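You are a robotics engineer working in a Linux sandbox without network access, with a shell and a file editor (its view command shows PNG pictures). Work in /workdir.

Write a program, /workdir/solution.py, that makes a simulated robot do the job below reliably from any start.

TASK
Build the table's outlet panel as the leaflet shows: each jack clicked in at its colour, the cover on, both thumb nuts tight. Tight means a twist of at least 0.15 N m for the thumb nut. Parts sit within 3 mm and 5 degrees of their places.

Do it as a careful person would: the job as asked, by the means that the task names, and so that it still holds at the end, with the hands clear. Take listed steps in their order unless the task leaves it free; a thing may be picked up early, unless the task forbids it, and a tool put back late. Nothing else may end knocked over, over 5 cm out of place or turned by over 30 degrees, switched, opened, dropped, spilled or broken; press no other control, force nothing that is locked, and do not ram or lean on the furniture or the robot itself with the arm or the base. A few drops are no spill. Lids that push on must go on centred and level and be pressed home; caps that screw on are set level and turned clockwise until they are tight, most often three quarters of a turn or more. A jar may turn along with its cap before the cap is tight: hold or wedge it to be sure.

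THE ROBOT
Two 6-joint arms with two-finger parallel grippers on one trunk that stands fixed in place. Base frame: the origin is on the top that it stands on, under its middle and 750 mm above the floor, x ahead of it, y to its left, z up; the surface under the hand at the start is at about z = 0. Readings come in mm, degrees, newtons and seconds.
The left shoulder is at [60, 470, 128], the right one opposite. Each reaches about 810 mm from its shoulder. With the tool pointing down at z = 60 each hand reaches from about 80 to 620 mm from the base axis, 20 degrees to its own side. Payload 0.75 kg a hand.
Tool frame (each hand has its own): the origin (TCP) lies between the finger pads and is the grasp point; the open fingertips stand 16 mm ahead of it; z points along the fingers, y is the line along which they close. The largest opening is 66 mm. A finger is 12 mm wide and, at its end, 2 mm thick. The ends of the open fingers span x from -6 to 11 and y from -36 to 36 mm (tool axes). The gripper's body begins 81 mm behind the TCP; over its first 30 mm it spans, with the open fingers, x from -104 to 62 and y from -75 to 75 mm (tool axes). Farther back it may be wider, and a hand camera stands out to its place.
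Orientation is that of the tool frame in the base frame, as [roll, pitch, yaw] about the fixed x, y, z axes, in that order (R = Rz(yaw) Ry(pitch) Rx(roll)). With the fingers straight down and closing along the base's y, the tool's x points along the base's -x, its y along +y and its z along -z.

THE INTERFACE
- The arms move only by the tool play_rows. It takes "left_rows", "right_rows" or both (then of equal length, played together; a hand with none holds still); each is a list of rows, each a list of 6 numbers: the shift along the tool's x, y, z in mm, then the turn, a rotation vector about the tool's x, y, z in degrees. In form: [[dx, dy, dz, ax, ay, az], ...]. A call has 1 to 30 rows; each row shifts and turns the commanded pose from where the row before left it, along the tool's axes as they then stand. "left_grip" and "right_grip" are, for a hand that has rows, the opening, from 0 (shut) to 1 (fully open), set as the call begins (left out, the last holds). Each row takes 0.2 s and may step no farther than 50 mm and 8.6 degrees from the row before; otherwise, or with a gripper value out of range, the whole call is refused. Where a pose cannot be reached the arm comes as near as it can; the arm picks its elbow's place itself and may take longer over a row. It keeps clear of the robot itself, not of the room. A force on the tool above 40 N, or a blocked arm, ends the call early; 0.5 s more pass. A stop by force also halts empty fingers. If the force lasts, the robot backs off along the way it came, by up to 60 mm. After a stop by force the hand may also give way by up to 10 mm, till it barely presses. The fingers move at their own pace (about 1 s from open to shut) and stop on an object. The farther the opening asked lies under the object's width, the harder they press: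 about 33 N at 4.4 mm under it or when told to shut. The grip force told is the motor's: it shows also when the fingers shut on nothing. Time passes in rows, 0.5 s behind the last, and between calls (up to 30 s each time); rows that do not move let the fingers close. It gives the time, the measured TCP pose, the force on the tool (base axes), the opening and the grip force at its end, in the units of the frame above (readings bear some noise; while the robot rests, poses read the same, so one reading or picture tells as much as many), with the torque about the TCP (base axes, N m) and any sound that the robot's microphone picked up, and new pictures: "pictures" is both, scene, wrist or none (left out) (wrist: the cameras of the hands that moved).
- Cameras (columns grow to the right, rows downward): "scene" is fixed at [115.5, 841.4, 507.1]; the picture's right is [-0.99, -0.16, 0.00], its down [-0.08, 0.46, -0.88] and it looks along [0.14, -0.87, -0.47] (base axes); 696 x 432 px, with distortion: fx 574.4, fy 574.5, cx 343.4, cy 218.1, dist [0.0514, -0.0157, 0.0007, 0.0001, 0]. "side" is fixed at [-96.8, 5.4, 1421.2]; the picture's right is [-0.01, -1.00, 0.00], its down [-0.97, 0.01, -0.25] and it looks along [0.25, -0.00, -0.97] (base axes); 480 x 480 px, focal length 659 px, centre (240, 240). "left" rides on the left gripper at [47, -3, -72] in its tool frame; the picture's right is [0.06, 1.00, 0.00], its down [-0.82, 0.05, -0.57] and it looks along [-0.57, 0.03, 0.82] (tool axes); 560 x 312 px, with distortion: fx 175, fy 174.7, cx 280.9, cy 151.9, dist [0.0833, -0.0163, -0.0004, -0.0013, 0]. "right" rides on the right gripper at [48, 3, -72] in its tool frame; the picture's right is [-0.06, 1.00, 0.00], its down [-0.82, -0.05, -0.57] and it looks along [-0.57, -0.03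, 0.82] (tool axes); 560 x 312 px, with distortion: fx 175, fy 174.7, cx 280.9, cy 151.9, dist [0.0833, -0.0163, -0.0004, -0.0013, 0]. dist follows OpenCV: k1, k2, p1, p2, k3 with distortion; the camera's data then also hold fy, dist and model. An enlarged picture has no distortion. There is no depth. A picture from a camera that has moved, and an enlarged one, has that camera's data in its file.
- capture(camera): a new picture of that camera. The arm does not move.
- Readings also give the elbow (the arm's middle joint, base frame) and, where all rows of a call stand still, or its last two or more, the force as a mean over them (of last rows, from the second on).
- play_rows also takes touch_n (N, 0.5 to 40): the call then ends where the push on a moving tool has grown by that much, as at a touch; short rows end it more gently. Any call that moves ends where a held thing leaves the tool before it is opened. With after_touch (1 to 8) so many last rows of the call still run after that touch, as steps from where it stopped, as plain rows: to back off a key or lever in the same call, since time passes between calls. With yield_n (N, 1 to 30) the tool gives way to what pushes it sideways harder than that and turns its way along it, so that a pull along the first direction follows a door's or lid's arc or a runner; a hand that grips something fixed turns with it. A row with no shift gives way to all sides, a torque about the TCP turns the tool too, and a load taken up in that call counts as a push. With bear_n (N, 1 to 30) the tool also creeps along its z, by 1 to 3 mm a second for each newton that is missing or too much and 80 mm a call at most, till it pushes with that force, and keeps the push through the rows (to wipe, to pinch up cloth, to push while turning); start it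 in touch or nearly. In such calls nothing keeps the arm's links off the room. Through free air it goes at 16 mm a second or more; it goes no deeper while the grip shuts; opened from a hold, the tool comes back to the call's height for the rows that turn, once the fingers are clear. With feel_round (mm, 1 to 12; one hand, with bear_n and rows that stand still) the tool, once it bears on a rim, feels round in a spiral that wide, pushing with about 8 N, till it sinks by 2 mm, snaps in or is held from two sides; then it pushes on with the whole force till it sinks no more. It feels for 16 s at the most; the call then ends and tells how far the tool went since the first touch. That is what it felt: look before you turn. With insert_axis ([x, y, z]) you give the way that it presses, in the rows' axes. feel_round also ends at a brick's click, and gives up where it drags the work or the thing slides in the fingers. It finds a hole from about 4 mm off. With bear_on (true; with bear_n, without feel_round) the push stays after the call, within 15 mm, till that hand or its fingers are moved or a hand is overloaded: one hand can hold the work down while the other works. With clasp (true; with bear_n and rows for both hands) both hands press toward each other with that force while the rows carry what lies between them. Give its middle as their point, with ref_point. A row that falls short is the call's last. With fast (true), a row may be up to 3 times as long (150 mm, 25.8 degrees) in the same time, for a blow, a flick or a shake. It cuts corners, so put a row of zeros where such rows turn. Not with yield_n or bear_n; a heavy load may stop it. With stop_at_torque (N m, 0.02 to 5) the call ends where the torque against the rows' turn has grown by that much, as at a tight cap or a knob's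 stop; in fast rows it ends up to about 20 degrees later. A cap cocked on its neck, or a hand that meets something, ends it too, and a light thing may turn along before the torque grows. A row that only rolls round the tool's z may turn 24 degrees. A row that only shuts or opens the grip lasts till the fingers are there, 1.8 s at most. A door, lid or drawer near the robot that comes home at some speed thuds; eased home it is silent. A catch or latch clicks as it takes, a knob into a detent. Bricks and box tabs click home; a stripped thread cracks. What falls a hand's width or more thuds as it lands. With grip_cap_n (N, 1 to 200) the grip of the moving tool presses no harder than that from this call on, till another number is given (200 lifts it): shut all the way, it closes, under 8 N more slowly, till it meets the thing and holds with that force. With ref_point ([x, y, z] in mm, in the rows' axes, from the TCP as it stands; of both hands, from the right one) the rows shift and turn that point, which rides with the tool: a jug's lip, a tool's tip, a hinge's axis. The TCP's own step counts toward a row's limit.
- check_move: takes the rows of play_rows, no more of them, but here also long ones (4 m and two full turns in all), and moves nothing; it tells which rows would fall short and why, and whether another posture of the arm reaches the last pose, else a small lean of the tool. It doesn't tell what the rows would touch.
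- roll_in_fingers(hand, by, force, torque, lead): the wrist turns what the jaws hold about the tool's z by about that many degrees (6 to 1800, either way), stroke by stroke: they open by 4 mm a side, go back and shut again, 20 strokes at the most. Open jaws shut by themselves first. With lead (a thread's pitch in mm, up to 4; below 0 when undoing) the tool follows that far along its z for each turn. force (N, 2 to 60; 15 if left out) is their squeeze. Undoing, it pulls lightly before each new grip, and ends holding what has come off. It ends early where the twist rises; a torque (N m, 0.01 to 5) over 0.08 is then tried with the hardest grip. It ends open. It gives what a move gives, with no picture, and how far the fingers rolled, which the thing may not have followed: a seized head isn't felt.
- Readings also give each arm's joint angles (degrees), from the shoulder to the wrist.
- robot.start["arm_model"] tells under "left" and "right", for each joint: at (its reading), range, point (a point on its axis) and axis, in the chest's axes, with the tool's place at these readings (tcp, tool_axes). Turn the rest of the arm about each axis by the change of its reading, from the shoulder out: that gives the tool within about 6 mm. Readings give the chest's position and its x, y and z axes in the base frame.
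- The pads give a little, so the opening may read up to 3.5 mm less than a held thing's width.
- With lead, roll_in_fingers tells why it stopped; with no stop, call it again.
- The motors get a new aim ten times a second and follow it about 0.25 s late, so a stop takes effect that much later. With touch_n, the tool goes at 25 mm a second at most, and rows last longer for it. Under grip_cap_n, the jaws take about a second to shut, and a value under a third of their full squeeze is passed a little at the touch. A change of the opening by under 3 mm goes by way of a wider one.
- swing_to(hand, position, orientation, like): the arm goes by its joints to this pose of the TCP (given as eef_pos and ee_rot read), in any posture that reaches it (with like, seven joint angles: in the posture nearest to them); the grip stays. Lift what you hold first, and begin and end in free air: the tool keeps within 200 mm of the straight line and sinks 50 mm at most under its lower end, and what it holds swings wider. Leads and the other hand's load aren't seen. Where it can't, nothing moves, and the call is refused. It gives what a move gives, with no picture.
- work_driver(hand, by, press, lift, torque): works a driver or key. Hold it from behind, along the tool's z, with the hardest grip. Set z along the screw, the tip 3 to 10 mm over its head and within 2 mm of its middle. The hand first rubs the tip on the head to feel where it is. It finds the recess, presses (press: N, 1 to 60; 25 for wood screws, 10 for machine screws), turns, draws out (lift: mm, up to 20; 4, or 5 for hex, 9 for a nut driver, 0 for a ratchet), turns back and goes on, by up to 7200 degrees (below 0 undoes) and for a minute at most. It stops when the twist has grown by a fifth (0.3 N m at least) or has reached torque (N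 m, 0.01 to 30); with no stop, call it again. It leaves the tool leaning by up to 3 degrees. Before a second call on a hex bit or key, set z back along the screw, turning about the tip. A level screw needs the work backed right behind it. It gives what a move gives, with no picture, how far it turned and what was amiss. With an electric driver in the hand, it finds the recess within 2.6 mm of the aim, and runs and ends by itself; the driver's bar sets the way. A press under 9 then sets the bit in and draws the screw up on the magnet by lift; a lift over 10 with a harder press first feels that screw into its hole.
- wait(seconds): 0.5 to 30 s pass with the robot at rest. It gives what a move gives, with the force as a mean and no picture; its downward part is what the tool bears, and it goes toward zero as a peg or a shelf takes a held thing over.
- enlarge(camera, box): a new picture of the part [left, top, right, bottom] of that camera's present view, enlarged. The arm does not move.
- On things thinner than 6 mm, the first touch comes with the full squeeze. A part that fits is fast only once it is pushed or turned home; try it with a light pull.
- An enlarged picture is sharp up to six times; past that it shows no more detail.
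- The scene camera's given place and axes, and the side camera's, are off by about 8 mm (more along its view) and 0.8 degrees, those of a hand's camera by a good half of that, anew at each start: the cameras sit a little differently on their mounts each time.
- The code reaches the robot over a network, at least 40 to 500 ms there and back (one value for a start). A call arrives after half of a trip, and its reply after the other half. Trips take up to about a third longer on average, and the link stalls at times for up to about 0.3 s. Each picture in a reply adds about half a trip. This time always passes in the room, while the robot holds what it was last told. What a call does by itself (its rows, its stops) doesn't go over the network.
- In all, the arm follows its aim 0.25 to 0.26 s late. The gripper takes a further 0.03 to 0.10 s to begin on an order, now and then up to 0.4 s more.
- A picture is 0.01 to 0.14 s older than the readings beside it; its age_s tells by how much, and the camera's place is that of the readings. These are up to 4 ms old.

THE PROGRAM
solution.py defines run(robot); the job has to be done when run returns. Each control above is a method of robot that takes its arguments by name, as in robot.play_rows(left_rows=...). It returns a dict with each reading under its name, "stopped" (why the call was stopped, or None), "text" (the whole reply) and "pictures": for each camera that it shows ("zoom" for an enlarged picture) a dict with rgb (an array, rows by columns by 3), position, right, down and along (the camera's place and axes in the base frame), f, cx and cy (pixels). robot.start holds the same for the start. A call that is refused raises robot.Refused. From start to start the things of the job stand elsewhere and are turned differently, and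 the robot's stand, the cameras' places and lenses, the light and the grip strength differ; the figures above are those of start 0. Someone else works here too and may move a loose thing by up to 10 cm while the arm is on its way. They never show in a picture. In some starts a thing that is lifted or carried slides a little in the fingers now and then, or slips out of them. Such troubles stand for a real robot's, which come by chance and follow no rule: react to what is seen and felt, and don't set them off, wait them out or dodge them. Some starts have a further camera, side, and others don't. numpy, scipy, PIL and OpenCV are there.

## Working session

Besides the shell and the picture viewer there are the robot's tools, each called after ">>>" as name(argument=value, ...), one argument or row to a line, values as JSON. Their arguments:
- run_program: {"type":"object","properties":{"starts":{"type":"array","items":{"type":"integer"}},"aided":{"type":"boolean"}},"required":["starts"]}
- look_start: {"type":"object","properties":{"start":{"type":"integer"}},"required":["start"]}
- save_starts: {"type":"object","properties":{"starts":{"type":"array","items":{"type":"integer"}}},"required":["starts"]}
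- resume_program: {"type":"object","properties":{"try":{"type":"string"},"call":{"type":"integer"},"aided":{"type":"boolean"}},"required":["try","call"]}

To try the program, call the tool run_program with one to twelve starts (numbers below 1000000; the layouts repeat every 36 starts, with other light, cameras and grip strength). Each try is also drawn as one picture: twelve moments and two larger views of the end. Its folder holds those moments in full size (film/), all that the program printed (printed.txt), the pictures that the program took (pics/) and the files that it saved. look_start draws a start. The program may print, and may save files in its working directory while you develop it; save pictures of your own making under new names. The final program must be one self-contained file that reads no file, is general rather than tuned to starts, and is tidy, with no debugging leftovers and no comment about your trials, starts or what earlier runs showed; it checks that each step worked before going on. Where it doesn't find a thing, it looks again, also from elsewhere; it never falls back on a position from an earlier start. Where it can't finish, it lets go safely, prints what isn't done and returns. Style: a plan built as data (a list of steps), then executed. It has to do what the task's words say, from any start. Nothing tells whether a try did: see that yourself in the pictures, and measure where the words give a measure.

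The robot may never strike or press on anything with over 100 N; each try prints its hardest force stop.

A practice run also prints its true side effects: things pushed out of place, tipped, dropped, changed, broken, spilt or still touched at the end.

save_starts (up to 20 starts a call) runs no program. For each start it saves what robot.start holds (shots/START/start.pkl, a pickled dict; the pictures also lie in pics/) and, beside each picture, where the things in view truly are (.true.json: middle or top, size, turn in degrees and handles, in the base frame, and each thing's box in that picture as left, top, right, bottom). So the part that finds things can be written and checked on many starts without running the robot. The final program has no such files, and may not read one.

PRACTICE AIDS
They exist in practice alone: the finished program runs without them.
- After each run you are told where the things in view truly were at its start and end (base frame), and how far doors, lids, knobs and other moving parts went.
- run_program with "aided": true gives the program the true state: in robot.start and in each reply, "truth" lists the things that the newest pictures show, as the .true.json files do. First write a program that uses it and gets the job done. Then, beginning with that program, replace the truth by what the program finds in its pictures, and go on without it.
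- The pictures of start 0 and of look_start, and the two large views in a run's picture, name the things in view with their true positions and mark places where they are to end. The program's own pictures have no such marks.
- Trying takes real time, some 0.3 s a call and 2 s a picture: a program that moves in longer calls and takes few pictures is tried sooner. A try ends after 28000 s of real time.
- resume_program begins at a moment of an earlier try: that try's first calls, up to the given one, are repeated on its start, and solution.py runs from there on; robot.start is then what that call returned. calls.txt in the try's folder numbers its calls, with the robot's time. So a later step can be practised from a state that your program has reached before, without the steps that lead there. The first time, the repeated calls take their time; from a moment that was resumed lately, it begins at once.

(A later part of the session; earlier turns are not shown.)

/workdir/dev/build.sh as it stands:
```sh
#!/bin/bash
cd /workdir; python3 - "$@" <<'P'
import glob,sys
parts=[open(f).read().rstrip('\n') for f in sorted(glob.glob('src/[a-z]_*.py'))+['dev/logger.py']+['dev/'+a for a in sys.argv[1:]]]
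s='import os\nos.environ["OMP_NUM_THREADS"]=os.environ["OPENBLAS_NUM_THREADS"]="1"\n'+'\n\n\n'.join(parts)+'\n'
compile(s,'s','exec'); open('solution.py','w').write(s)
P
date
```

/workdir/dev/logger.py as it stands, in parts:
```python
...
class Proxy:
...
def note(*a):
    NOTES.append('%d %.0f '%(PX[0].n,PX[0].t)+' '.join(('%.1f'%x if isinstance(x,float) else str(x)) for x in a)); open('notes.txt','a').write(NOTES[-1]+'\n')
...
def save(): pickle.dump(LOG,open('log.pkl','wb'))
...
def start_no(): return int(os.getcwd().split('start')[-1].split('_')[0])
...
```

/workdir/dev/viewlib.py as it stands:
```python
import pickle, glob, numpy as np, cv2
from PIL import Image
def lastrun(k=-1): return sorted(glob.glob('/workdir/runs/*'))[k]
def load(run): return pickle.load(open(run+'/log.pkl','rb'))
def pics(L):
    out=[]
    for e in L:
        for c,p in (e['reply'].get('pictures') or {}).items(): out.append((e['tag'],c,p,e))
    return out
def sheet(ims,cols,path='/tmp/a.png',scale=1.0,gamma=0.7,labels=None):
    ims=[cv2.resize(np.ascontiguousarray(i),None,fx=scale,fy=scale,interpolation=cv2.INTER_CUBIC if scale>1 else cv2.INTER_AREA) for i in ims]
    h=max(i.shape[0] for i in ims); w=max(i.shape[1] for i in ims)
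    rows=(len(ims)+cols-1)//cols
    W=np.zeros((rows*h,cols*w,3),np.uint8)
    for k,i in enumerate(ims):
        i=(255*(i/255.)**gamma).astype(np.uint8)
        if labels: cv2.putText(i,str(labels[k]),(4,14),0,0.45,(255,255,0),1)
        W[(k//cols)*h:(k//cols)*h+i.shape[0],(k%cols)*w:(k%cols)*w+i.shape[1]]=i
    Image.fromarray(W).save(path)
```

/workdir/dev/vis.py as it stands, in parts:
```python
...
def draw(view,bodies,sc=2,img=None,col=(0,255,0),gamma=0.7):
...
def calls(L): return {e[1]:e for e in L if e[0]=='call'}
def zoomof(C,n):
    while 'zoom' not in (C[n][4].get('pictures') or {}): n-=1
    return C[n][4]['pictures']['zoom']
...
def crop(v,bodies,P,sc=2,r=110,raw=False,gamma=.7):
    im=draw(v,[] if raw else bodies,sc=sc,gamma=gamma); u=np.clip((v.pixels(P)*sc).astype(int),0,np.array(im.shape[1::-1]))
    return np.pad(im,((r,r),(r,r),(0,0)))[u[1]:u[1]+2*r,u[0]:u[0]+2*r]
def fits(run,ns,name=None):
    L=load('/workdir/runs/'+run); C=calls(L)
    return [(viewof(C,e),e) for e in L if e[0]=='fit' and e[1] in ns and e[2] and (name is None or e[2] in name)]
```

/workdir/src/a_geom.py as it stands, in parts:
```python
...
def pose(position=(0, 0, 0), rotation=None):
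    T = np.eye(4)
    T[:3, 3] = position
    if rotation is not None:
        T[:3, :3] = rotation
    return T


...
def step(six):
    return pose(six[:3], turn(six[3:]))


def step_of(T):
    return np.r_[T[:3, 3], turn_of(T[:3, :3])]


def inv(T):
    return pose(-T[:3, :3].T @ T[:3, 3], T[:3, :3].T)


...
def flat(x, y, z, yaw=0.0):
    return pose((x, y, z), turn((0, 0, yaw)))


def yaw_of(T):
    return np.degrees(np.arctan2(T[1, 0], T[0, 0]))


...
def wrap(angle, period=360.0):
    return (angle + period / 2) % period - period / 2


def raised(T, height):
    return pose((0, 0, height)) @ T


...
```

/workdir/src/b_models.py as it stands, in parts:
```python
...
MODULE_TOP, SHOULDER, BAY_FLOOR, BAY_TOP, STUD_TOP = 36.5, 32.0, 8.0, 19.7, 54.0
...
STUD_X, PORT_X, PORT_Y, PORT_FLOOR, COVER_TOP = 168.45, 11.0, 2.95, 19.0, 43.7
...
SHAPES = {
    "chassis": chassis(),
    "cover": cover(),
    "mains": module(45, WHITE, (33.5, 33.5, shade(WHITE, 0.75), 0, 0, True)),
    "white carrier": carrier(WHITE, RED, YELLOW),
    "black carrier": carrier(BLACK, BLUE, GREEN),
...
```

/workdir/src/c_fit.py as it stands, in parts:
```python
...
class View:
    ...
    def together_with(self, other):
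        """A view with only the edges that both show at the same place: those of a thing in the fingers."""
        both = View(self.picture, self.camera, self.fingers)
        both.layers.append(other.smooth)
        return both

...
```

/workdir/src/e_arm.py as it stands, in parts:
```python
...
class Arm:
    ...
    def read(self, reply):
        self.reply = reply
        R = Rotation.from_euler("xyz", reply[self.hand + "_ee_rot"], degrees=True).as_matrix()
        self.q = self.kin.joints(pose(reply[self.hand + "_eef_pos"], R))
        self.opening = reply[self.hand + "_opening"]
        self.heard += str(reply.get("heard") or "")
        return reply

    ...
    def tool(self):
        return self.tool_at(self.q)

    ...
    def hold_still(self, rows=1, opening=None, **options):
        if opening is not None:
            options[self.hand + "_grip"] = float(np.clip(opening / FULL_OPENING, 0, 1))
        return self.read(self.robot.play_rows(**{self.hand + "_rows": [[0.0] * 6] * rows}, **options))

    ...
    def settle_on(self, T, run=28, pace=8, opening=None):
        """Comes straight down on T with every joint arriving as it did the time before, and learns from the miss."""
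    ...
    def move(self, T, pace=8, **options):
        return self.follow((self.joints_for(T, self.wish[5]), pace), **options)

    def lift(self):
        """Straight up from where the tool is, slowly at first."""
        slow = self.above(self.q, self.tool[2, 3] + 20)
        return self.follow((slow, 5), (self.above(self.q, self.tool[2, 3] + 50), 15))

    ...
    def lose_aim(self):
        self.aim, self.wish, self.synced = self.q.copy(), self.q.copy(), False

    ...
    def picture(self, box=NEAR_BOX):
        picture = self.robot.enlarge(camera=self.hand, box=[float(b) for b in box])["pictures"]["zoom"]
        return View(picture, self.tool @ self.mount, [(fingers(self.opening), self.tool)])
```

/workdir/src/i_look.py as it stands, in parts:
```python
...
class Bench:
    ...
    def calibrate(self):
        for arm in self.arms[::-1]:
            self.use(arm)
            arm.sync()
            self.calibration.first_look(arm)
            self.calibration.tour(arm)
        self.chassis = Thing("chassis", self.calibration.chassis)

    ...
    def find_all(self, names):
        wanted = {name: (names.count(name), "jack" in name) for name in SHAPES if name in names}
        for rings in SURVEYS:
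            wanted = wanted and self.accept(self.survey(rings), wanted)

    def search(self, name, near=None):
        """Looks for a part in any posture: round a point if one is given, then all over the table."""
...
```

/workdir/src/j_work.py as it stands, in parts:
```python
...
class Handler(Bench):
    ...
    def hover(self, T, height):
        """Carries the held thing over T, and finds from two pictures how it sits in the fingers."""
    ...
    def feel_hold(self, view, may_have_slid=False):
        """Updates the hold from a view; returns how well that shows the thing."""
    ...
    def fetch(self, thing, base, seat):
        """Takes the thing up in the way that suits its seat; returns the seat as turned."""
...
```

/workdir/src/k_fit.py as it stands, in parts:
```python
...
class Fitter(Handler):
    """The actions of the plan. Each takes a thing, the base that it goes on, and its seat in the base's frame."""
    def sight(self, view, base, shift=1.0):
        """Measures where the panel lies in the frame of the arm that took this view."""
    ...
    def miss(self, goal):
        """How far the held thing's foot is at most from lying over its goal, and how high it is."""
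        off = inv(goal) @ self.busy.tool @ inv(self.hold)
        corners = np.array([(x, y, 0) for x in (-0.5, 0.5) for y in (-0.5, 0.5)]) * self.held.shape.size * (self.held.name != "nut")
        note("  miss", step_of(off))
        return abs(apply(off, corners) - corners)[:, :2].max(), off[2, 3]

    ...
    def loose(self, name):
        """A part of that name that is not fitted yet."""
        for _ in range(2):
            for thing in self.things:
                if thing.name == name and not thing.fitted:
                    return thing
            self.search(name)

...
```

```bash
cd /workdir; ls runs/016_start3; cat runs/016_start3/printed.txt | tail -5 | cut -c1-400; sed -n '/ROUTE end block/,$p' runs/016_start3/notes.txt | cut -c1-120 | head -75
```

```text
calls.txt
film
film.png
log.pkl
notes.txt
pics
printed.txt
solution.py
state_13.pkl
state_14.pkl
state_15.pkl
state_16.pkl
state_17.pkl
state_cal.pkl
Trying again: the end block does not go in.
Trying again: the end block is not where it was expected.
Trying again: the end block does not go in.
Trying again: the cover is not in its seat.
t 1901.6 1800 277
129 257 ROUTE end block right -10 41.8 5 True [ 404.6 -238.2]
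131 262 reloc end block 0.89 [ 0.1  0.5 -1.2 -0.1 -0.4 -0.3]
133 266 reloc end block 0.83 [-0.3  0.2  0.8 -0.1 -0.3  0. ]
133 266 over [-0.8 -0.4 -0.7 -0.1  0.2  0. ]
136 272 shut 41.5 41.8 [ 1.9  1.1  3.  -0.   0.3  0.1]
141 283   wide 0.92 0.85 [-0.1 -0.3 -0.3  0.1  0.6 -0. ]
141 283   hold 0.92 [-0.1  0.1  0.1  0.1 -0.3 -0.1]
141 283   chassis 0.93 [-0.4 -0.   0.7  0.2  0.1 -0.1]
143 287   hold 0.94 [-0.2  0.1  0.2  0.2 -0.3 -0. ]
143 287   chassis 0.93 [-0.   0.2 -0.3  0.1  0.1  0. ]
143 287   miss [-1.   1.  51.7  0.   0.2  0.2]
145 291   hold 0.91 [-0.2  0.1  0.2  0.1 -0.3 -0. ]
145 291   chassis 0.92 [-0.4 -0.7  0.7  0.   0.1  0.2]
145 291   miss [-0.   0.5 49.5 -0.2 -0.1 -0.2]
147 295   hold 0.91 [-0.3  0.1  0.3  0.2 -0.6 -0.1]
147 295   chassis 0.96 [ 0.5  0.5 -0.7  0.1 -0.1 -0. ]
147 295   miss [ 0.1 -0.1 17.7  0.   0.2 -0.3]
148 298 down end block [-6.3, -6.0, 22.6] None
148 298   miss [-0.3  0.3  8.9  0.5  0.4  0.1]
155 308   wide 0.72 0.86 [-0.8 -0.4 -0.  -0.   3.2 -0.1]
155 308   hold 0.86 [0. 0. 0. 0. 0. 0.]
155 308   chassis 0.92 [ 0.1  0.4 -0.   0.   0.  -0.1]
157 312   hold 0.86 [ 0.   0.  -0.  -0.1 -0.  -0. ]
157 312   chassis 0.92 [-0.4  0.1  0.8  0.   0.   0. ]
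157 312   miss [-0.2  0.5 49.4 -0.   0.  -0.1]
159 316   hold 0.46 [ 0.   0.  -0.  -0.1 -0.  -0. ]
163 322   wide 0.45 0.92 [ 0.9  0.3  2.7  0.  -3.4 -0.1]
163 322   hold 0.92 [0. 0. 0. 0. 0. 0.]
163 322   chassis 0.90 [ 0.1 -0.1 -0.7  0.   0.  -0. ]
165 326   hold 0.93 [ 0.1  0.1 -0.1  0.   0.3  0.1]
165 326   chassis 0.92 [ 0.3 -0.1  0.3 -0.   0.   0. ]
165 326   miss [ 0.3  1.3 51.5 -0.1 -0.3  0.3]
167 330   hold 0.91 [ 0.2  0.1 -0.2 -0.   0.3  0.1]
167 330   chassis 0.94 [-0.2  0.2  0.7 -0.   0.   0. ]
167 330   miss [ 0.7  0.5 50.6  0.  -0.2 -0. ]
169 334   hold 0.92 [-0.   0.  -0.   0.1 -0.1  0.1]
169 334   chassis 0.96 [ 0.1 -0.5 -0.9  0.  -0.1  0. ]
169 334   miss [-1.3  1.1 18.2  0.3  0.4 -0.2]
171 338   hold 0.90 [ 0.   0.1 -0.1  0.1 -0.1  0.1]
171 338   chassis 0.93 [-0.2  0.4  0.  -0.  -0.  -0.1]
171 338   miss [-1.1 -0.4 16.1  0.   0.3  0.3]
173 343   hold 0.93 [ 0.   0.  -0.1  0.1 -0.1  0. ]
173 343   chassis 0.95 [ 0.5 -0.4  0.2 -0.  -0.   0. ]
173 343   miss [-0.8  0.  17.5 -0.2 -0.3 -0.4]
174 346 down end block [-1.6, -0.4, 22.9] None
174 346   miss [-0.3  0.7  7.2  0.4  0.2  0. ]
181 356   wide 0.68 0.91 [-1.2 -0.   0.5 -0.1  4.7  0.1]
181 356   hold 0.91 [0. 0. 0. 0. 0. 0.]
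181 356   chassis 0.90 [-0.6  0.4 -0.2  0.   0.   0. ]
183 360   hold 0.94 [ 0.   0.  -0.   0.1 -0.1  0. ]
183 360   chassis 0.93 [ 0.4 -0.1  0.1  0.  -0.  -0. ]
183 360   miss [-1.1  0.7 51.3 -0.1  0.1  0.3]
185 364   hold 0.94 [ 0.   0.  -0.1  0.1 -0.   0.1]
185 364   chassis 0.91 [-0.3 -0.1 -0.5  0.  -0.   0. ]
185 364   miss [-0.8  0.  51.3 -0.   0.1  0.2]
187 368   hold 0.91 [ 0.   0.1  0.   0.2 -0.   0.1]
187 368   chassis 0.93 [ 0.   0.1  1.3  0.   0.2 -0. ]
187 368   miss [ 0.  -0.8 16.  -0.1 -0.4 -0.4]
189 372   hold 0.94 [-0.   0.1  0.   0.1 -0.1  0.1]
189 372   chassis 0.96 [-0.3 -0.   0.1 -0.   0.1 -0. ]
189 372   miss [ 0.3  0.3 18.7 -0.   0.  -0. ]
190 375 down end block [-4.1, -2.3, 25.1] None
190 375   miss [0.7 0.4 8.3 0.2 0.  0.2]
197 385   wide 0.67 0.96 [-0.9 -0.1  0.3 -0.1  3.7  0.1]
197 385   hold 0.96 [0. 0. 0. 0. 0. 0.]
197 385   chassis 0.91 [-0.2  0.5 -0.3  0.  -0.1  0. ]
199 389   hold 0.98 [ 0. -0.  0. -0.  0. -0.]
199 389   chassis 0.90 [ 0.4 -0.5  0.1 -0.  -0.   0. ]
199 389   miss [-0.5  0.5 52.3 -0.1  0.2  0.1]
201 393   hold 0.87 [-0.3 -0.   0.4 -0.1  0.6  0. ]
201 393   chassis 0.93 [ 0.  -0.3  0.5  0.1  0.1  0.1]
201 393   miss [-0.7 -0.5 17.7 -0.2 -0.9  0.3]
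203 397   hold 0.86 [-0.3 -0.   0.4 -0.1  0.6  0.1]
203 397   chassis 0.94 [-0.2  0.2  0.6 -0.1  0.2  0. ]
203 397   miss [ 0.6 -0.5 17.3 -0.2  0.1  0.1]
```

```bash
cd /workdir; for s in 4 16; do echo == $s; grep -E "level|pushed|twist|regrip|more|down|SEATED|TROUBLE|ROUTE" runs/016_start$s/notes.txt | cut -c1-130 | head -40; done
```

```text
== 4
127 262 ROUTE end block right 0 41.8 2 True [ 353.7 -239.3]
146 305 down end block [0.6, -1.0, 15.5] None
150 312 SEATED end block [-0.   0.3  0.6  0.   0.3  0.1]
150 312 ROUTE end block right -30 41.8 12 True [352.4  97.9]
181 376 down end block [2.8, 1.2, 15.5] None
195 401 down end block [-1.8, -6.6, 17.6] None
207 424 down end block [3.5, 3.7, 9.5] None
211 430 SEATED end block [-0.  -0.5  0.8  0.  -0.  -0.2]
211 430 ROUTE cover right 0 50.5 6 True [352.9 -71.2]
245 504 down cover [-3.7, -7.5, 24.3] None
261 537 down cover [2.0, 2.3, 7.4] None
265 543 SEATED cover [-0.   0.2  1.2 -1.4  0.   0. ]
265 543 ROUTE nut right 0 24.6 9 True [ 353.9 -239.2]
276 567 level 6.1 7.6 [-1.0, -0.3, 19.0]
299 612 down nut [1.3, 1.4, 12.1] None
300 614 pushed -0.1 [1.8, 0.9, 12.8]
302 627 twist -156.0 154.4 [-7.6 -4.2  0.4] [-6.0, -0.6, 1.7] 9.0 None
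310 648 regrip [ 0.2 -0.9 -2.7] 0.31 [ 0.1 -0.2  6.9]
310 648 TROUBLE the nut is not on its stud
    self.regrip(thing, base, seat)
  File "solution.py", line 1590, in regrip
== 16
221 336 ROUTE end block right 0 41.8 2 True [ 402.1 -194.3]
242 368 down end block [0.1, -1.3, 11.8] None
246 373 SEATED end block [ 0.1  0.5  0.5 -0.   0.3  0.1]
246 373 ROUTE end block right 0 41.8 3 False [150.   0.]
264 409 ROUTE end block left 0 41.8 2 True [402.7 143.2]
269 419 TROUBLE the end block is not where it was expected
282 435 ROUTE end block right -10 41.8 2 False [150.   0.]
299 472 ROUTE end block left -5 41.8 0 True [402.3 142.6]
323 513 down end block [-4.4, 3.0, 22.5] None
339 537 down end block [-4.0, 2.6, 20.7] None
351 554 down end block [-4.2, 4.0, 23.0] None
363 574 down end block [2.2, -1.4, 7.9] None
367 578 SEATED end block [ 0.9  0.1  0.4  0.1  0.5 -0. ]
367 578 ROUTE cover right -5 50.5 8 True [401.9 -25.9]
389 620 down cover [5.2, 6.5, 10.5] None
393 624 SEATED cover [-0.   0.5  1.4 -1.1  0.1  0. ]
393 624 ROUTE nut right 0 24.6 7 True [ 402.1 -194.7]
404 647 level 7.3 7.1 [-3.6, -1.0, 19.7]
425 677 down nut [-0.8, 0.3, 12.4] None
426 678 pushed 2.2 [-0.2, -1.0, 12.4]
428 688 twist -155.4 154.4 [1.8 2.2 7.4] [2.3, 0.2, 10.9] 9.0 None
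436 705 regrip [ 0.5 -0.2 -0.4] 0.22 [ 0.2  0.1 -1.2]
436 705 TROUBLE the nut is not on its stud
    self.regrip(thing, base, seat)
  File "solution.py", line 1590, in regrip
```

```bash
cd /workdir; grep -l feel_round dev/*.py; cat > dev/t45.py <<'E'
import glob,re,collections
S=collections.defaultdict(list)
for f in sorted(glob.glob('/workdir/runs/01[2-9]*/notes.txt')+glob.glob('/workdir/runs/0[2-9]*/notes.txt')):
    n=0
    for l in open(f):
        if ' down ' in l: n+=1
        m=re.search(r'SEATED ([a-z ]+) \[',l)
        if m: S[m.group(1)].append(n); n=0
for k,v in S.items(): print(k,v)
E
python3 dev/t45.py; grep -n "fit\b" runs/016_start3/notes.txt | head -2; cat > dev/t46.py <<'E'
from vis import *
F=fits('016_start3',[147,173,189,203])
ims=[]
for n in [147,173,189,203]:
    E=[(v,e) for v,e in F if e[1]==n]
    v=E[0][0]; b=[(SHAPES[e[2]],e[5][0]) for _,e in E]
    P=b[0][1][:3,3]
    ims.append(crop(v,b,P,sc=3,r=230))
sheet(ims,2,gamma=1)
E
cd dev; python3 t46.py
```

```text
mains [1, 1, 1, 1, 1, 1]
fuse [1, 1, 1]
charger [1, 1]
video [1, 1]
white carrier [1, 1, 1, 1]
black carrier [1, 1, 1, 1]
red jack [1, 1, 1]
yellow jack [1, 1, 1]
blue jack [1, 1, 1]
barrier [1, 1]
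cover [1, 1, 1, 1, 1, 1, 2, 2]
end block [1, 2, 1, 3, 2, 1, 3, 1, 1, 4, 14, 2, 1, 3]
green jack [1, 1]
nut [2, 4, 1, 1]
```

View /tmp/a.png

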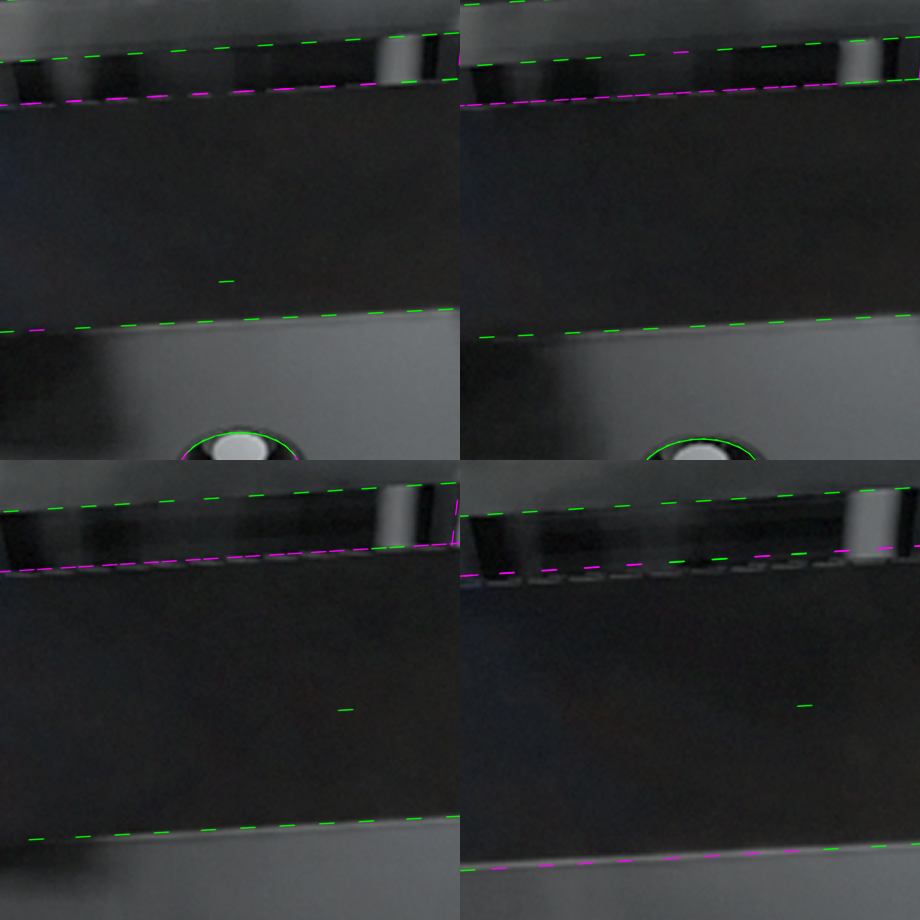

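```bash
cd /workdir/dev; cat > t46.py <<'E'
from vis import *
F=fits('016_start3',[147,173,189,203])
ims=[]
for n in [147,189]:
    E=[(v,e) for v,e in F if e[1]==n]
    v=E[0][0]; b=[(SHAPES[e[2]],e[5][0]) for _,e in E]
    print(v.rgb.shape,[e[2] for _,e in E])
    ims.append(draw(v,b,sc=1,gamma=.5))
    ims.append(draw(v,[],sc=1,gamma=.5))
sheet(ims,2,gamma=1)
E
python3 t46.py
```

```text
(312, 560, 3) ['end block', 'chassis']
(312, 560, 3) ['end block', 'chassis']
```

View /tmp/a.png

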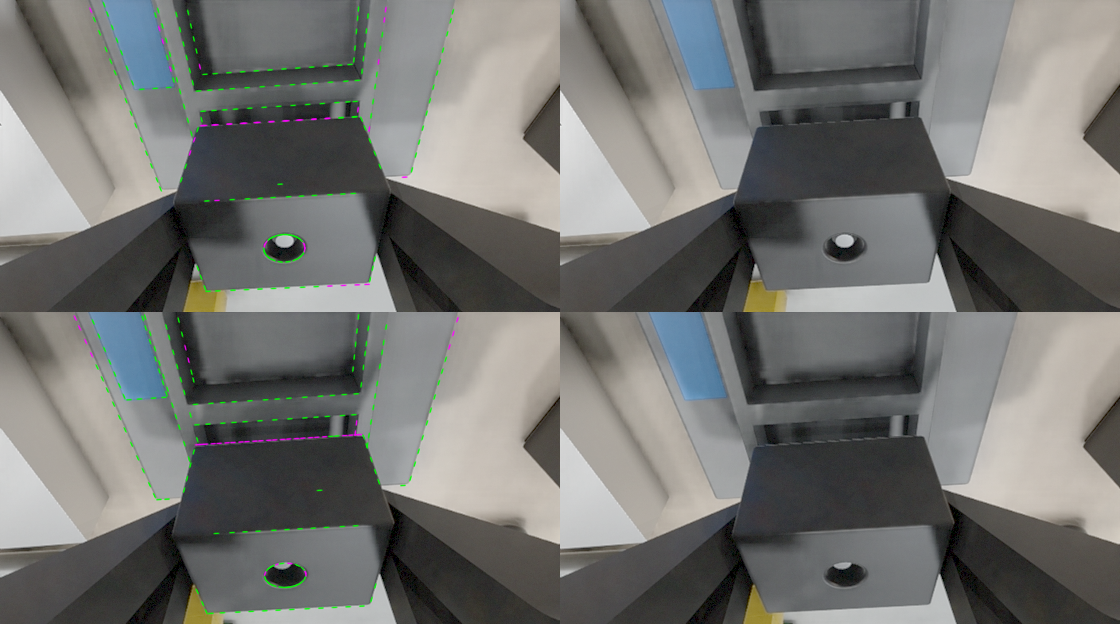

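```bash
cd /workdir/dev; cat > t46.py <<'E'
from vis import *
L=load('/workdir/runs/016_start3'); C=calls(L)
ims=[]
for n in [139,141,143,145,155,414]:
    p=zoomof(C,n); ims.append(p['rgb'])
sheet(ims,2,gamma=.5)
E
python3 t46.py
```

```text
(no output)
```

View /tmp/a.png

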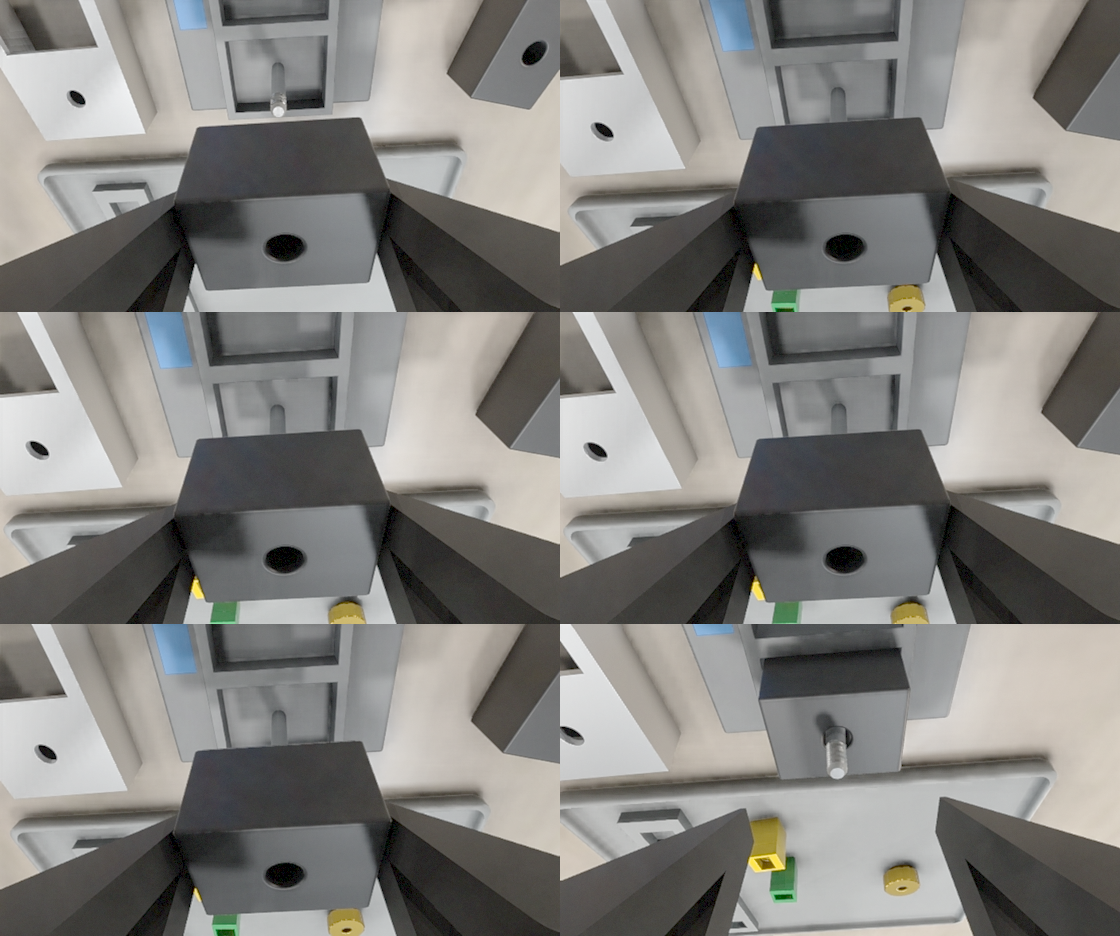

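```bash
cd /workdir/dev; grep -h -A12 '"end block"' ../shots/3/pics/*side*.true.json | tr -d ' \n' | cut -c1-300; echo; cat > t47.py <<'E'
from vis import *
import re,sys
name=sys.argv[1]
for run in sorted(glob.glob('/workdir/runs/01[4-9]*')):
    try: L=load(run)
    except Exception: continue
    N=open(run+'/notes.txt').read().split('\n')
    for i,l in enumerate(N):
        if ' down '+name in l:
            n=int(l.split()[0]); post=N[i+1]
            F=[e for e in L if e[0]=='fit' and e[1]==n-1]
            b=[e for e in F if e[2]==name]; c=[e for e in F if e[2] in('chassis',None)]
            if not b or not c: continue
            B=inv(c[-1][5][0])@b[-1][5][0]; tool=inv(c[-1][5][0])@b[-1][8][0][1]
            sx=np.sign(tool[0,0]); end=np.sign(B[0,3]) if name=='end block' else 0
            z=float(re.findall(r'-?\d+\.\d*',post.split('miss')[1])[2]) if 'miss' in post else -1
            tilt=np.degrees(np.arcsin(B[0,2]))*sx
            print(run[-11:],n,'end%+d'%end,'camside%+d'%sx,'x(cam) %5.1f y %5.1f yaw %5.1f tilt %5.1f z %5.1f'%((B[0,3]-end*STUD_X)*sx,B[1,3]*sx,wrap(yaw_of(B),180),tilt,B[2,3]-8),'tooltilt %3.0f'%(np.degrees(np.arcsin(tool[0,2]))*sx),'IN' if z<4 else 'rim',post.split('miss')[-1][:24])
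E
python3 t47.py 'end block'
```

```text
{"time_s":0.0,"things":[{"name":"outletchassis","centre":[400.0,-70.0,27.0],"size":[374.0,92.0,54.0],"yaw":-90.0,"tilt":0,"foot_top_z":[0.0,54.0],"box":[165,199,316,235]},{"name":"mainsmodule","centre":[518.0,381.0,18.0],"size":[45.0,42.0,36.0],"yaw":171.0,"tilt":0,"foot_top_z":[0.0,37.0],"box":[52,

016_start16 242 end+1 camside-1 x(cam)  -0.3 y   0.2 yaw  -0.0 tilt  -0.3 z  16.9 tooltilt  -0 IN  [-0.2  0.1  0.5 -0.1  0
016_start16 323 end-1 camside-1 x(cam)   0.4 y   0.3 yaw  -0.1 tilt  -0.0 z  17.7 tooltilt  -6 rim  [ 1.1  1.3  9.2  0.7 -0
016_start16 339 end-1 camside-1 x(cam)  -0.0 y   0.7 yaw  -0.1 tilt   0.1 z  16.0 tooltilt  -7 rim  [ 1.2  1.1  8.6  0.2 -0
016_start16 351 end-1 camside-1 x(cam)  -1.1 y  -0.4 yaw  -0.1 tilt  -0.2 z  17.2 tooltilt  -8 rim  [ 1.1  1.8  8.8  0.4 -0
016_start16 363 end-1 camside-1 x(cam)  -0.6 y  -0.5 yaw  -0.1 tilt  -0.2 z  17.0 tooltilt  -9 IN  [ 1.   0.8 -0.2 -0.3  0
/016_start3 148 end+1 camside-1 x(cam)  -0.1 y   0.1 yaw  -0.3 tilt  -0.2 z  17.7 tooltilt -10 rim  [-0.3  0.3  8.9  0.5  0
/016_start3 174 end+1 camside-1 x(cam)   0.2 y  -0.0 yaw  -0.4 tilt   0.3 z  17.5 tooltilt -10 rim  [-0.3  0.7  7.2  0.4  0
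/016_start3 190 end+1 camside-1 x(cam)  -0.3 y  -0.8 yaw  -0.0 tilt  -0.0 z  18.7 tooltilt -14 rim  [0.7 0.4 8.3 0.2 0.  0.
/016_start3 204 end+1 camside-1 x(cam)  -0.6 y   1.0 yaw   0.1 tilt  -0.1 z  17.3 tooltilt -17 rim  [-0.3  0.7  7.5  0.6 -0
/016_start3 268 end+1 camside-1 x(cam)  -0.3 y  -0.3 yaw  -0.0 tilt   0.2 z  17.6 tooltilt   5 rim  [-0.1  0.3  7.5  0.2  0
/016_start3 280 end+1 camside-1 x(cam)   1.2 y  -0.4 yaw  -0.0 tilt   0.5 z  18.2 tooltilt   0 rim  [-0.8  0.7  4.7  0.4  0
/016_start3 294 end+1 camside-1 x(cam)  -1.0 y   0.9 yaw   0.0 tilt  -0.2 z  16.2 tooltilt   2 rim  [-0.9  0.5  8.2  0.3  0
/016_start3 310 end+1 camside-1 x(cam)  -0.1 y   0.1 yaw   0.2 tilt   0.0 z  17.8 tooltilt   6 rim  [-0.4  0.6  8.6  0.6  0
/016_start3 322 end+1 camside-1 x(cam)   0.4 y   0.0 yaw   0.3 tilt  -0.2 z  16.0 tooltilt   7 rim  [-0.6  0.5  8.3  0.4  0
/016_start3 358 end+1 camside-1 x(cam)  -0.0 y  -0.0 yaw  -0.1 tilt  -0.0 z  17.7 tooltilt -21 rim  [-0.3  0.6  8.   0.4 -0
/016_start3 370 end+1 camside-1 x(cam)   0.5 y  -0.1 yaw  -0.1 tilt  -1.0 z  17.1 tooltilt -15 rim  [-0.2  1.3  8.1  0.5  0
/016_start3 382 end+1 camside-1 x(cam)  -0.0 y   0.1 yaw  -0.2 tilt  -0.3 z  17.1 tooltilt -15 rim  [ 0.6  1.   7.1  0.5  0
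/016_start3 392 end+1 camside-1 x(cam)   0.3 y  -0.6 yaw  -0.1 tilt   0.0 z  16.6 tooltilt -20 rim  [ 1.2  0.6  7.6  0.2 -0
/016_start3 410 end+1 camside-1 x(cam)   0.9 y  -0.1 yaw  -0.0 tilt  -0.7 z  17.3 tooltilt -23 IN  [-0.3 -0.2  0.5  0.1  0
/016_start3 440 end-1 camside-1 x(cam)  -0.7 y  -0.7 yaw   0.1 tilt  -0.1 z  17.2 tooltilt  -0 rim  [ 1.1  0.5  9.2  0.4 -0
/016_start3 454 end-1 camside-1 x(cam)   0.6 y   0.0 yaw   0.1 tilt   0.1 z  16.5 tooltilt  -0 IN  [ 0.  -0.1  0.9  0.2 -0
/016_start4 146 end+1 camside-1 x(cam)  -0.5 y   0.0 yaw   0.2 tilt   0.2 z  16.8 tooltilt  -1 IN  [ 0.1  0.4  0.9  0.  -0
/016_start4 181 end-1 camside-1 x(cam)   0.0 y  -0.7 yaw  -0.2 tilt   0.2 z  16.6 tooltilt  30 rim  [ 1.9 -1.2  9.  -0.3 -0
/016_start4 195 end-1 camside-1 x(cam)   0.6 y   0.3 yaw   0.1 tilt   0.1 z  17.4 tooltilt  30 rim  [ 1.8  0.7  9.2 -0.  -0
/016_start4 207 end-1 camside-1 x(cam)  -1.1 y   0.2 yaw   0.0 tilt  -0.1 z  16.8 tooltilt  30 IN  [ 0.8 -0.1 -0.3  0.  -0
```

```bash
cd /workdir; cat > dev/e12.py <<'E'
def run(robot):
    robot=Proxy(robot); t0=time.time(); s=start_no()
    b=Fitter(robot)
    try:
        b.calibrate(); b.find_all(['end block']*2)
        thing=b.loose('end block'); base=b.chassis
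        seat=b.fetch(thing,base,flat((1 if s in(3,4) else -1)*STUD_X,0,BAY_FLOOR)); arm=b.busy
        errs=[(1.2,0),(-1.2,0),(0,1.2),(0,-1.2),(1,1),(-1,-1),(0,0),(1,-1),(-1,1)]
        for err,method in product(errs,('dip','feel')):
            aim=seat@pose((*err,0))
            if method=='dip':
                lean=step((0,0,0,2,-2.5,0))
                aim0=aim@pose((1.3,1.3,0))@lean
            else: aim0=aim
            far,near,_=b.hover(base.T@aim,56); b.sight(near,base,2.5)
            for entry in (46,13):
                arm.settle_on(raised(base.T@(aim0 if entry==13 else seat)@b.hold,entry+5),max(24,48-entry))
                v=arm.picture(); b.feel_hold(v.together_with(far)); b.sight(v,base); b.miss(base.T@seat)
            def off(): return step_of(inv(base.T@seat)@arm.tool@inv(b.hold))
            pre=off(); c0=base.T.copy(); t1=robot.t
            arm.move(raised(base.T@aim0@b.hold,7.7),3); mid=off(); f1=arm.reply[arm.hand+'_force']
            if method=='dip':
                arm.move(raised(base.T@aim@pose((-2.5,-2.5,0))@lean@b.hold,6.5),1); mid2=off(); f2=arm.reply[arm.hand+'_force']
                arm.move(raised(base.T@aim@b.hold,-2),3); txt=''
            else:
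                r=arm.hold_still(5,bear_n=10,feel_round=4,insert_axis=(arm.tool[:3,:3].T@(0,0,-1)).tolist()); arm.lose_aim(); mid2=off(); f2=''
                txt=(r['stopped'] or '')+r['text'][:260].replace('\n',' ')
            note('RES',method,err,pre[:3],mid[:3],f1,mid2[:3],f2,off()[:3],'IN' if off()[2]<4 else 'rim',robot.t-t1)
            if txt: note('TXT',txt)
            arm.lift()
    except Exception: print(traceback.format_exc()[-300:]); note('FAIL',traceback.format_exc()[-1500:])
    print('t',robot.t,round(time.time()-t0),round(time.process_time()))
    save()
E
dev/build.sh e12.py
```

```text
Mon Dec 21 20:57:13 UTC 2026
```

>>> run_program(
  starts=[3,16],
)

```text
start 3: the program ran to its end; ended at 797 s after 360 calls; force stops 0; side effects: outlet end is still touched; picture: runs/017_start3/film.png
truly, at the start (base frame, mm): outlet chassis middle [400.0, -70.0, 27.0], turned -90.0 degrees; mains module middle [518.0, 381.0, 18.0], turned 171.0 degrees; jack carrier middle [495.0, 41.0, 18.0], turned 103.0 degrees; video module middle [437.0, 161.0, 23.0], turned 85.0 degrees; jack carrier middle [454.0, 248.0, 23.0], turned 83.0 degrees; fuse module middle [172.0, 110.0, 18.0], turned 104.0 degrees; mains module middle [553.0, 239.0, 18.0], turned -173.0 degrees; blank module middle [272.0, 303.0, 23.0], turned 5.0 degrees; charger module middle [288.0, 229.0, 23.0], turned -93.0 degrees; barrier middle [300.0, 180.0, 21.0], turned -90.0 degrees; end block middle [498.0, -100.0, 16.0], turned -131.0 degrees; end block middle [502.0, -230.0, 16.0], turned 166.0 degrees; outlet cover middle [304.0, -73.0, 12.0], turned -89.0 degrees; data jack middle [104.0, -288.0, 13.0], turned 55.0 degrees; data jack middle [358.0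, -319.0, 18.0], turned -84.0 degrees; data jack middle [215.0, -395.0, 13.0], turned -64.0 degrees
truly, at the end (base frame, mm): outlet chassis middle [397.0, -72.0, 27.0], turned -91.0 degrees; mains module middle [518.0, 381.0, 18.0], turned 171.0 degrees; jack carrier middle [495.0, 41.0, 18.0], turned 103.0 degrees; video module middle [437.0, 161.0, 23.0], turned 85.0 degrees; jack carrier middle [454.0, 248.0, 23.0], turned 83.0 degrees; fuse module middle [172.0, 110.0, 18.0], turned 104.0 degrees; mains module middle [553.0, 239.0, 18.0], turned -173.0 degrees; blank module middle [272.0, 303.0, 23.0], turned 5.0 degrees; charger module middle [288.0, 229.0, 23.0], turned -93.0 degrees; barrier middle [300.0, 180.0, 21.0], turned -90.0 degrees; end block middle [395.0, -246.0, 77.0], turned 87.0 degrees; end block middle [502.0, -230.0, 16.0], turned 166.0 degrees; outlet cover middle [304.0, -73.0, 12.0], turned -89.0 degrees; data jack middle [104.0, -288.0, 13.0], turned 55.0 degrees; data jack middle [358.0, -319.0, 18.0], turned -84.0 degrees; data jack middle [215.0, -395.0, 13.0], turned -64.0 degrees
t 796.8 712 74

start 16: the program ran to its end; ended at 185 s after 127 calls; force stops 0; side effects: none; picture: runs/017_start16/film.png
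truly, at the start (base frame, mm): outlet chassis middle [397.0, -25.0, 27.0], turned -90.0 degrees; mains module middle [181.0, 243.0, 18.0], turned 147.0 degrees; jack carrier middle [421.0, 240.0, 23.0], turned -150.0 degrees; video module middle [521.0, -11.0, 18.0], turned 178.0 degrees; jack carrier middle [408.0, 376.0, 23.0], turned 6.0 degrees; fuse module middle [542.0, 287.0, 18.0], turned 90.0 degrees; mains module middle [486.0, 116.0, 18.0], turned -98.0 degrees; blank module middle [159.0, 336.0, 18.0], turned 155.0 degrees; charger module middle [290.0, 385.0, 23.0], turned 111.0 degrees; barrier middle [300.0, 230.0, 21.0], turned -90.0 degrees; end block middle [231.0, -462.0, 16.0], turned -46.0 degrees; end block middle [482.0, -133.0, 16.0], turned -173.0 degrees; outlet cover middle [227.0, -21.0, 12.0], turned 84.0 degrees; data jack middle [243.0, -346.0, 13.0], turned -104.0 degrees; data jack middle [358.0, -319.0, 18.0], turned -84.0 degrees; data jack middle [157.0, -314.0, 13.0], turned -70.0 degrees
truly, at the end (base frame, mm): outlet chassis middle [397.0, -25.0, 27.0], turned -90.0 degrees; mains module middle [181.0, 243.0, 18.0], turned 147.0 degrees; jack carrier middle [421.0, 240.0, 23.0], turned -150.0 degrees; video module middle [521.0, -11.0, 18.0], turned 178.0 degrees; jack carrier middle [408.0, 376.0, 23.0], turned 6.0 degrees; fuse module middle [542.0, 287.0, 18.0], turned 90.0 degrees; mains module middle [486.0, 116.0, 18.0], turned -98.0 degrees; blank module middle [159.0, 336.0, 18.0], turned 155.0 degrees; charger module middle [290.0, 385.0, 23.0], turned 111.0 degrees; barrier middle [300.0, 230.0, 21.0], turned -90.0 degrees; end block middle [231.0, -462.0, 16.0], turned -46.0 degrees; end block middle [522.0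, -191.0, 16.0], turned -172.0 degrees; outlet cover middle [227.0, -21.0, 12.0], turned 84.0 degrees; data jack middle [243.0, -346.0, 13.0], turned -104.0 degrees; data jack middle [358.0, -319.0, 18.0], turned -84.0 degrees; data jack middle [157.0, -314.0, 13.0], turned -70.0 degrees
ine 1307, in pick
    self.expect(arm.picture(WIDE_BOX), thing, *rough)
    ~~~~~~~~~~~^^^^^^^^^^^^^^^^^^^^^^^^^^^^^^^^^^^^^^
  File "solution.py", line 1232, in expect
    raise Trouble(f"the {thing.name} is not where it was expected")
<run_path>.Trouble: the end block is not where it was expected

t 184.8 196 55
```

```bash
cd /workdir; grep -E "RES" runs/017_start3/notes.txt | cut -c1-190; grep TXT runs/017_start3/notes.txt | cut -c1-330 | head -9
```

```text
146 270 RES dip (1.2, 0) [ 0.4  0.6 18.5] [1.  0.9 8.4] [1.3, 1.8, 6.1] [1.2 0.8 8.3] [5.3, 2.3, 9.9] [-0.6  0.9  6.7] rim 7.0
159 308 RES feel (1.2, 0) [ 1.3  1.2 17. ] [1.7 0.8 7.4] [2.2, 0.6, 4.2] [ 1.5  0.4 -0.8]  [ 1.5  0.4 -0.8] IN 20.6
173 333 RES dip (-1.2, 0) [-0.2  1.4 19.1] [ 0.2  1.7 10.1] [3.0, 1.6, 14.9] [-0.1  1.5 10. ] [6.7, 1.4, 5.8] [-0.9  1.5  8.5] rim 7.0
184 368 RES feel (-1.2, 0) [-0.3  1.3 20.1] [-0.   1.1  9.9] [1.1, -0.8, 11.6] [-0.2 -0.2  6.3]  [-0.2 -0.2  6.3] rim 19.8
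198 393 RES dip (0, 1.2) [ 0.4  0.4 18. ] [0.6 1.4 9.4] [-0.9, 0.1, 10.4] [0.9 1.5 9.3] [8.5, 4.3, 1.3] [-0.4  1.   7.2] rim 7.0
209 429 RES feel (0, 1.2) [-2.3  1.9 31.6] [-0.6  1.3  9.5] [0.2, -0.5, 7.6] [-0.8 -0.1  3.1]  [-0.8 -0.1  3.1] IN 20.3
223 454 RES dip (0, -1.2) [ 0.3 -0.2 17.7] [1.8 0.3 9.3] [1.9, 1.3, 7.3] [1.4 0.5 9.4] [11.6, 3.6, 1.9] [-0.2  0.5  7.5] rim 7.0
234 490 RES feel (0, -1.2) [ 1.2 -0.6 19. ] [ 0.2 -0.8  9.8] [2.5, 0.5, 6.4] [ 0.9 -1.2  7.9]  [ 0.9 -1.2  7.9] rim 20.1
248 515 RES dip (1, 1) [ 1.5  1.1 17.3] [1.4 1.7 9.8] [1.4, 1.1, 7.6] [1.4 1.7 9.8] [9.9, 4.3, 1.4] [-0.5  1.7  8.4] rim 7.1
259 551 RES feel (1, 1) [ 0.6  1.3 17.4] [0.2 0.9 9.1] [2.0, 1.2, 8.2] [ 0.5 -0.2  8.8]  [ 0.5 -0.2  8.8] rim 19.9
273 576 RES dip (-1, -1) [ 0.1  0.2 18.2] [0.3 0.6 9.2] [1.5, -0.7, 12.4] [0.7 0.7 9.5] [11.4, 3.2, 3.5] [-0.1  0.9  8.9] rim 7.1
284 611 RES feel (-1, -1) [-1.  -0.9 17.4] [-1.2 -1.2  9.6] [3.2, 0.0, 9.0] [ 1.3 -2.4  9.2]  [ 1.3 -2.4  9.2] rim 19.8
298 636 RES dip (0, 0) [ 1.2  1.2 18. ] [0.7 1.3 9.5] [3.0, 1.9, 11.6] [1.  1.3 9.7] [8.1, 2.4, 2.1] [-0.5  1.4  9.1] rim 7.1
309 672 RES feel (0, 0) [-0.3  0.3 19. ] [-0.4  0.4  9.7] [1.8, -0.5, 10.0] [-0.9  0.3  9.6]  [-0.9  0.3  9.6] rim 19.9
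323 697 RES dip (1, -1) [ 1.5 -0.1 17.8] [ 1.2 -0.1 10.1] [1.0, 0.6, 10.6] [ 1.3  0.1 10.3] [9.7, 2.7, 6.1] [-0.3  1.5  9.6] rim 7.1
334 733 RES feel (1, -1) [ 1.4 -0.9 18.4] [ 1.2 -0.9  9.4] [2.4, 0.4, 10.4] [1.8 0.6 9.6]  [1.8 0.6 9.6] rim 19.9
348 758 RES dip (-1, 1) [ 0.2  1.2 17.7] [ 0.4  1.6 10.2] [-1.3, -1.3, 12.1] [ 0.7  1.5 10.3] [7.4, 1.2, 5.6] [-0.1  1.8  9.7] rim 7.0
359 794 RES feel (-1, 1) [-0.9  1.3 17.7] [-1.   2.   9.8] [0.5, -0.8, 8.6] [ 1.5 -1.7  9.8]  [ 1.5 -1.7  9.8] rim 19.7
159 308 TXT time_s: 308.3 left_eef_pos: [338.3, 468.9, 188.8] left_ee_rot: [-177.8, 0.7, 177.9] left_force: [-0.2, 0.3, 0.4] left_mean force: [0.13, 0.06, -0.04] left_ft_torque: [0.01, -0.02, -0.01] left_opening: 65.5 left_grasp_force: 0.0 left_joint angles: [-1.4, -15.0,
184 368 TXT time_s: 368.4 left_eef_pos: [338.3, 468.9, 188.8] left_ee_rot: [-177.8, 0.7, 177.9] left_force: [-0.5, -1.4, -0.1] left_mean force: [0.11, 0.03, 0.0] left_ft_torque: [0.0, 0.0, -0.04] left_opening: 65.5 left_grasp_force: 0.0 left_joint angles: [-1.3, -15.0, 0.
209 429 TXT time_s: 429.0 left_eef_pos: [338.3, 468.9, 188.8] left_ee_rot: [-177.8, 0.7, 177.9] left_force: [-0.5, -0.7, -1.1] left_mean force: [0.03, 0.01, 0.03] left_ft_torque: [0.0, -0.05, 0.05] left_opening: 65.5 left_grasp_force: 0.1 left_joint angles: [-1.3, -15.0, 
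234 490 TXT time_s: 490.0 left_eef_pos: [338.3, 468.9, 188.8] left_ee_rot: [-177.8, 0.7, 178.0] left_force: [-0.2, -0.3, 0.2] left_mean force: [-0.09, 0.09, 0.01] left_ft_torque: [0.04, 0.0, 0.01] left_opening: 65.5 left_grasp_force: 0.1 left_joint angles: [-1.3, -15.0, 0
259 551 TXT time_s: 550.8 left_eef_pos: [338.3, 468.9, 188.8] left_ee_rot: [-177.8, 0.7, 178.0] left_force: [-0.8, 0.1, 0.0] left_mean force: [0.05, 0.03, -0.04] left_ft_torque: [0.0, -0.02, 0.01] left_opening: 65.5 left_grasp_force: 0.1 left_joint angles: [-1.3, -15.0, 0
284 611 TXT time_s: 611.1 left_eef_pos: [338.3, 468.9, 188.8] left_ee_rot: [-177.8, 0.7, 178.0] left_force: [0.0, 0.1, -0.6] left_mean force: [-0.02, 0.06, 0.04] left_ft_torque: [0.01, 0.01, -0.01] left_opening: 65.5 left_grasp_force: 0.0 left_joint angles: [-1.3, -15.0, 
309 672 TXT time_s: 672.1 left_eef_pos: [338.3, 468.9, 188.8] left_ee_rot: [-177.8, 0.7, 178.0] left_force: [0.4, 0.1, -0.2] left_mean force: [-0.03, 0.04, -0.05] left_ft_torque: [-0.01, -0.04, -0.02] left_opening: 65.5 left_grasp_force: 0.0 left_joint angles: [-1.3, -15.
334 733 TXT time_s: 733.3 left_eef_pos: [338.3, 468.9, 188.8] left_ee_rot: [-177.8, 0.7, 178.0] left_force: [-0.2, -0.3, -0.7] left_mean force: [-0.04, 0.04, 0.0] left_ft_torque: [-0.02, 0.02, 0.02] left_opening: 65.5 left_grasp_force: 0.1 left_joint angles: [-1.3, -15.0,
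359 794 TXT time_s: 794.2 left_eef_pos: [338.3, 468.9, 188.8] left_ee_rot: [-177.8, 0.7, 178.0] left_force: [0.0, 0.2, 1.3] left_mean force: [-0.03, -0.01, 0.06] left_ft_torque: [0.01, 0.04, -0.03] left_opening: 65.5 left_grasp_force: 0.2 left_joint angles: [-1.3, -15.0, 
```

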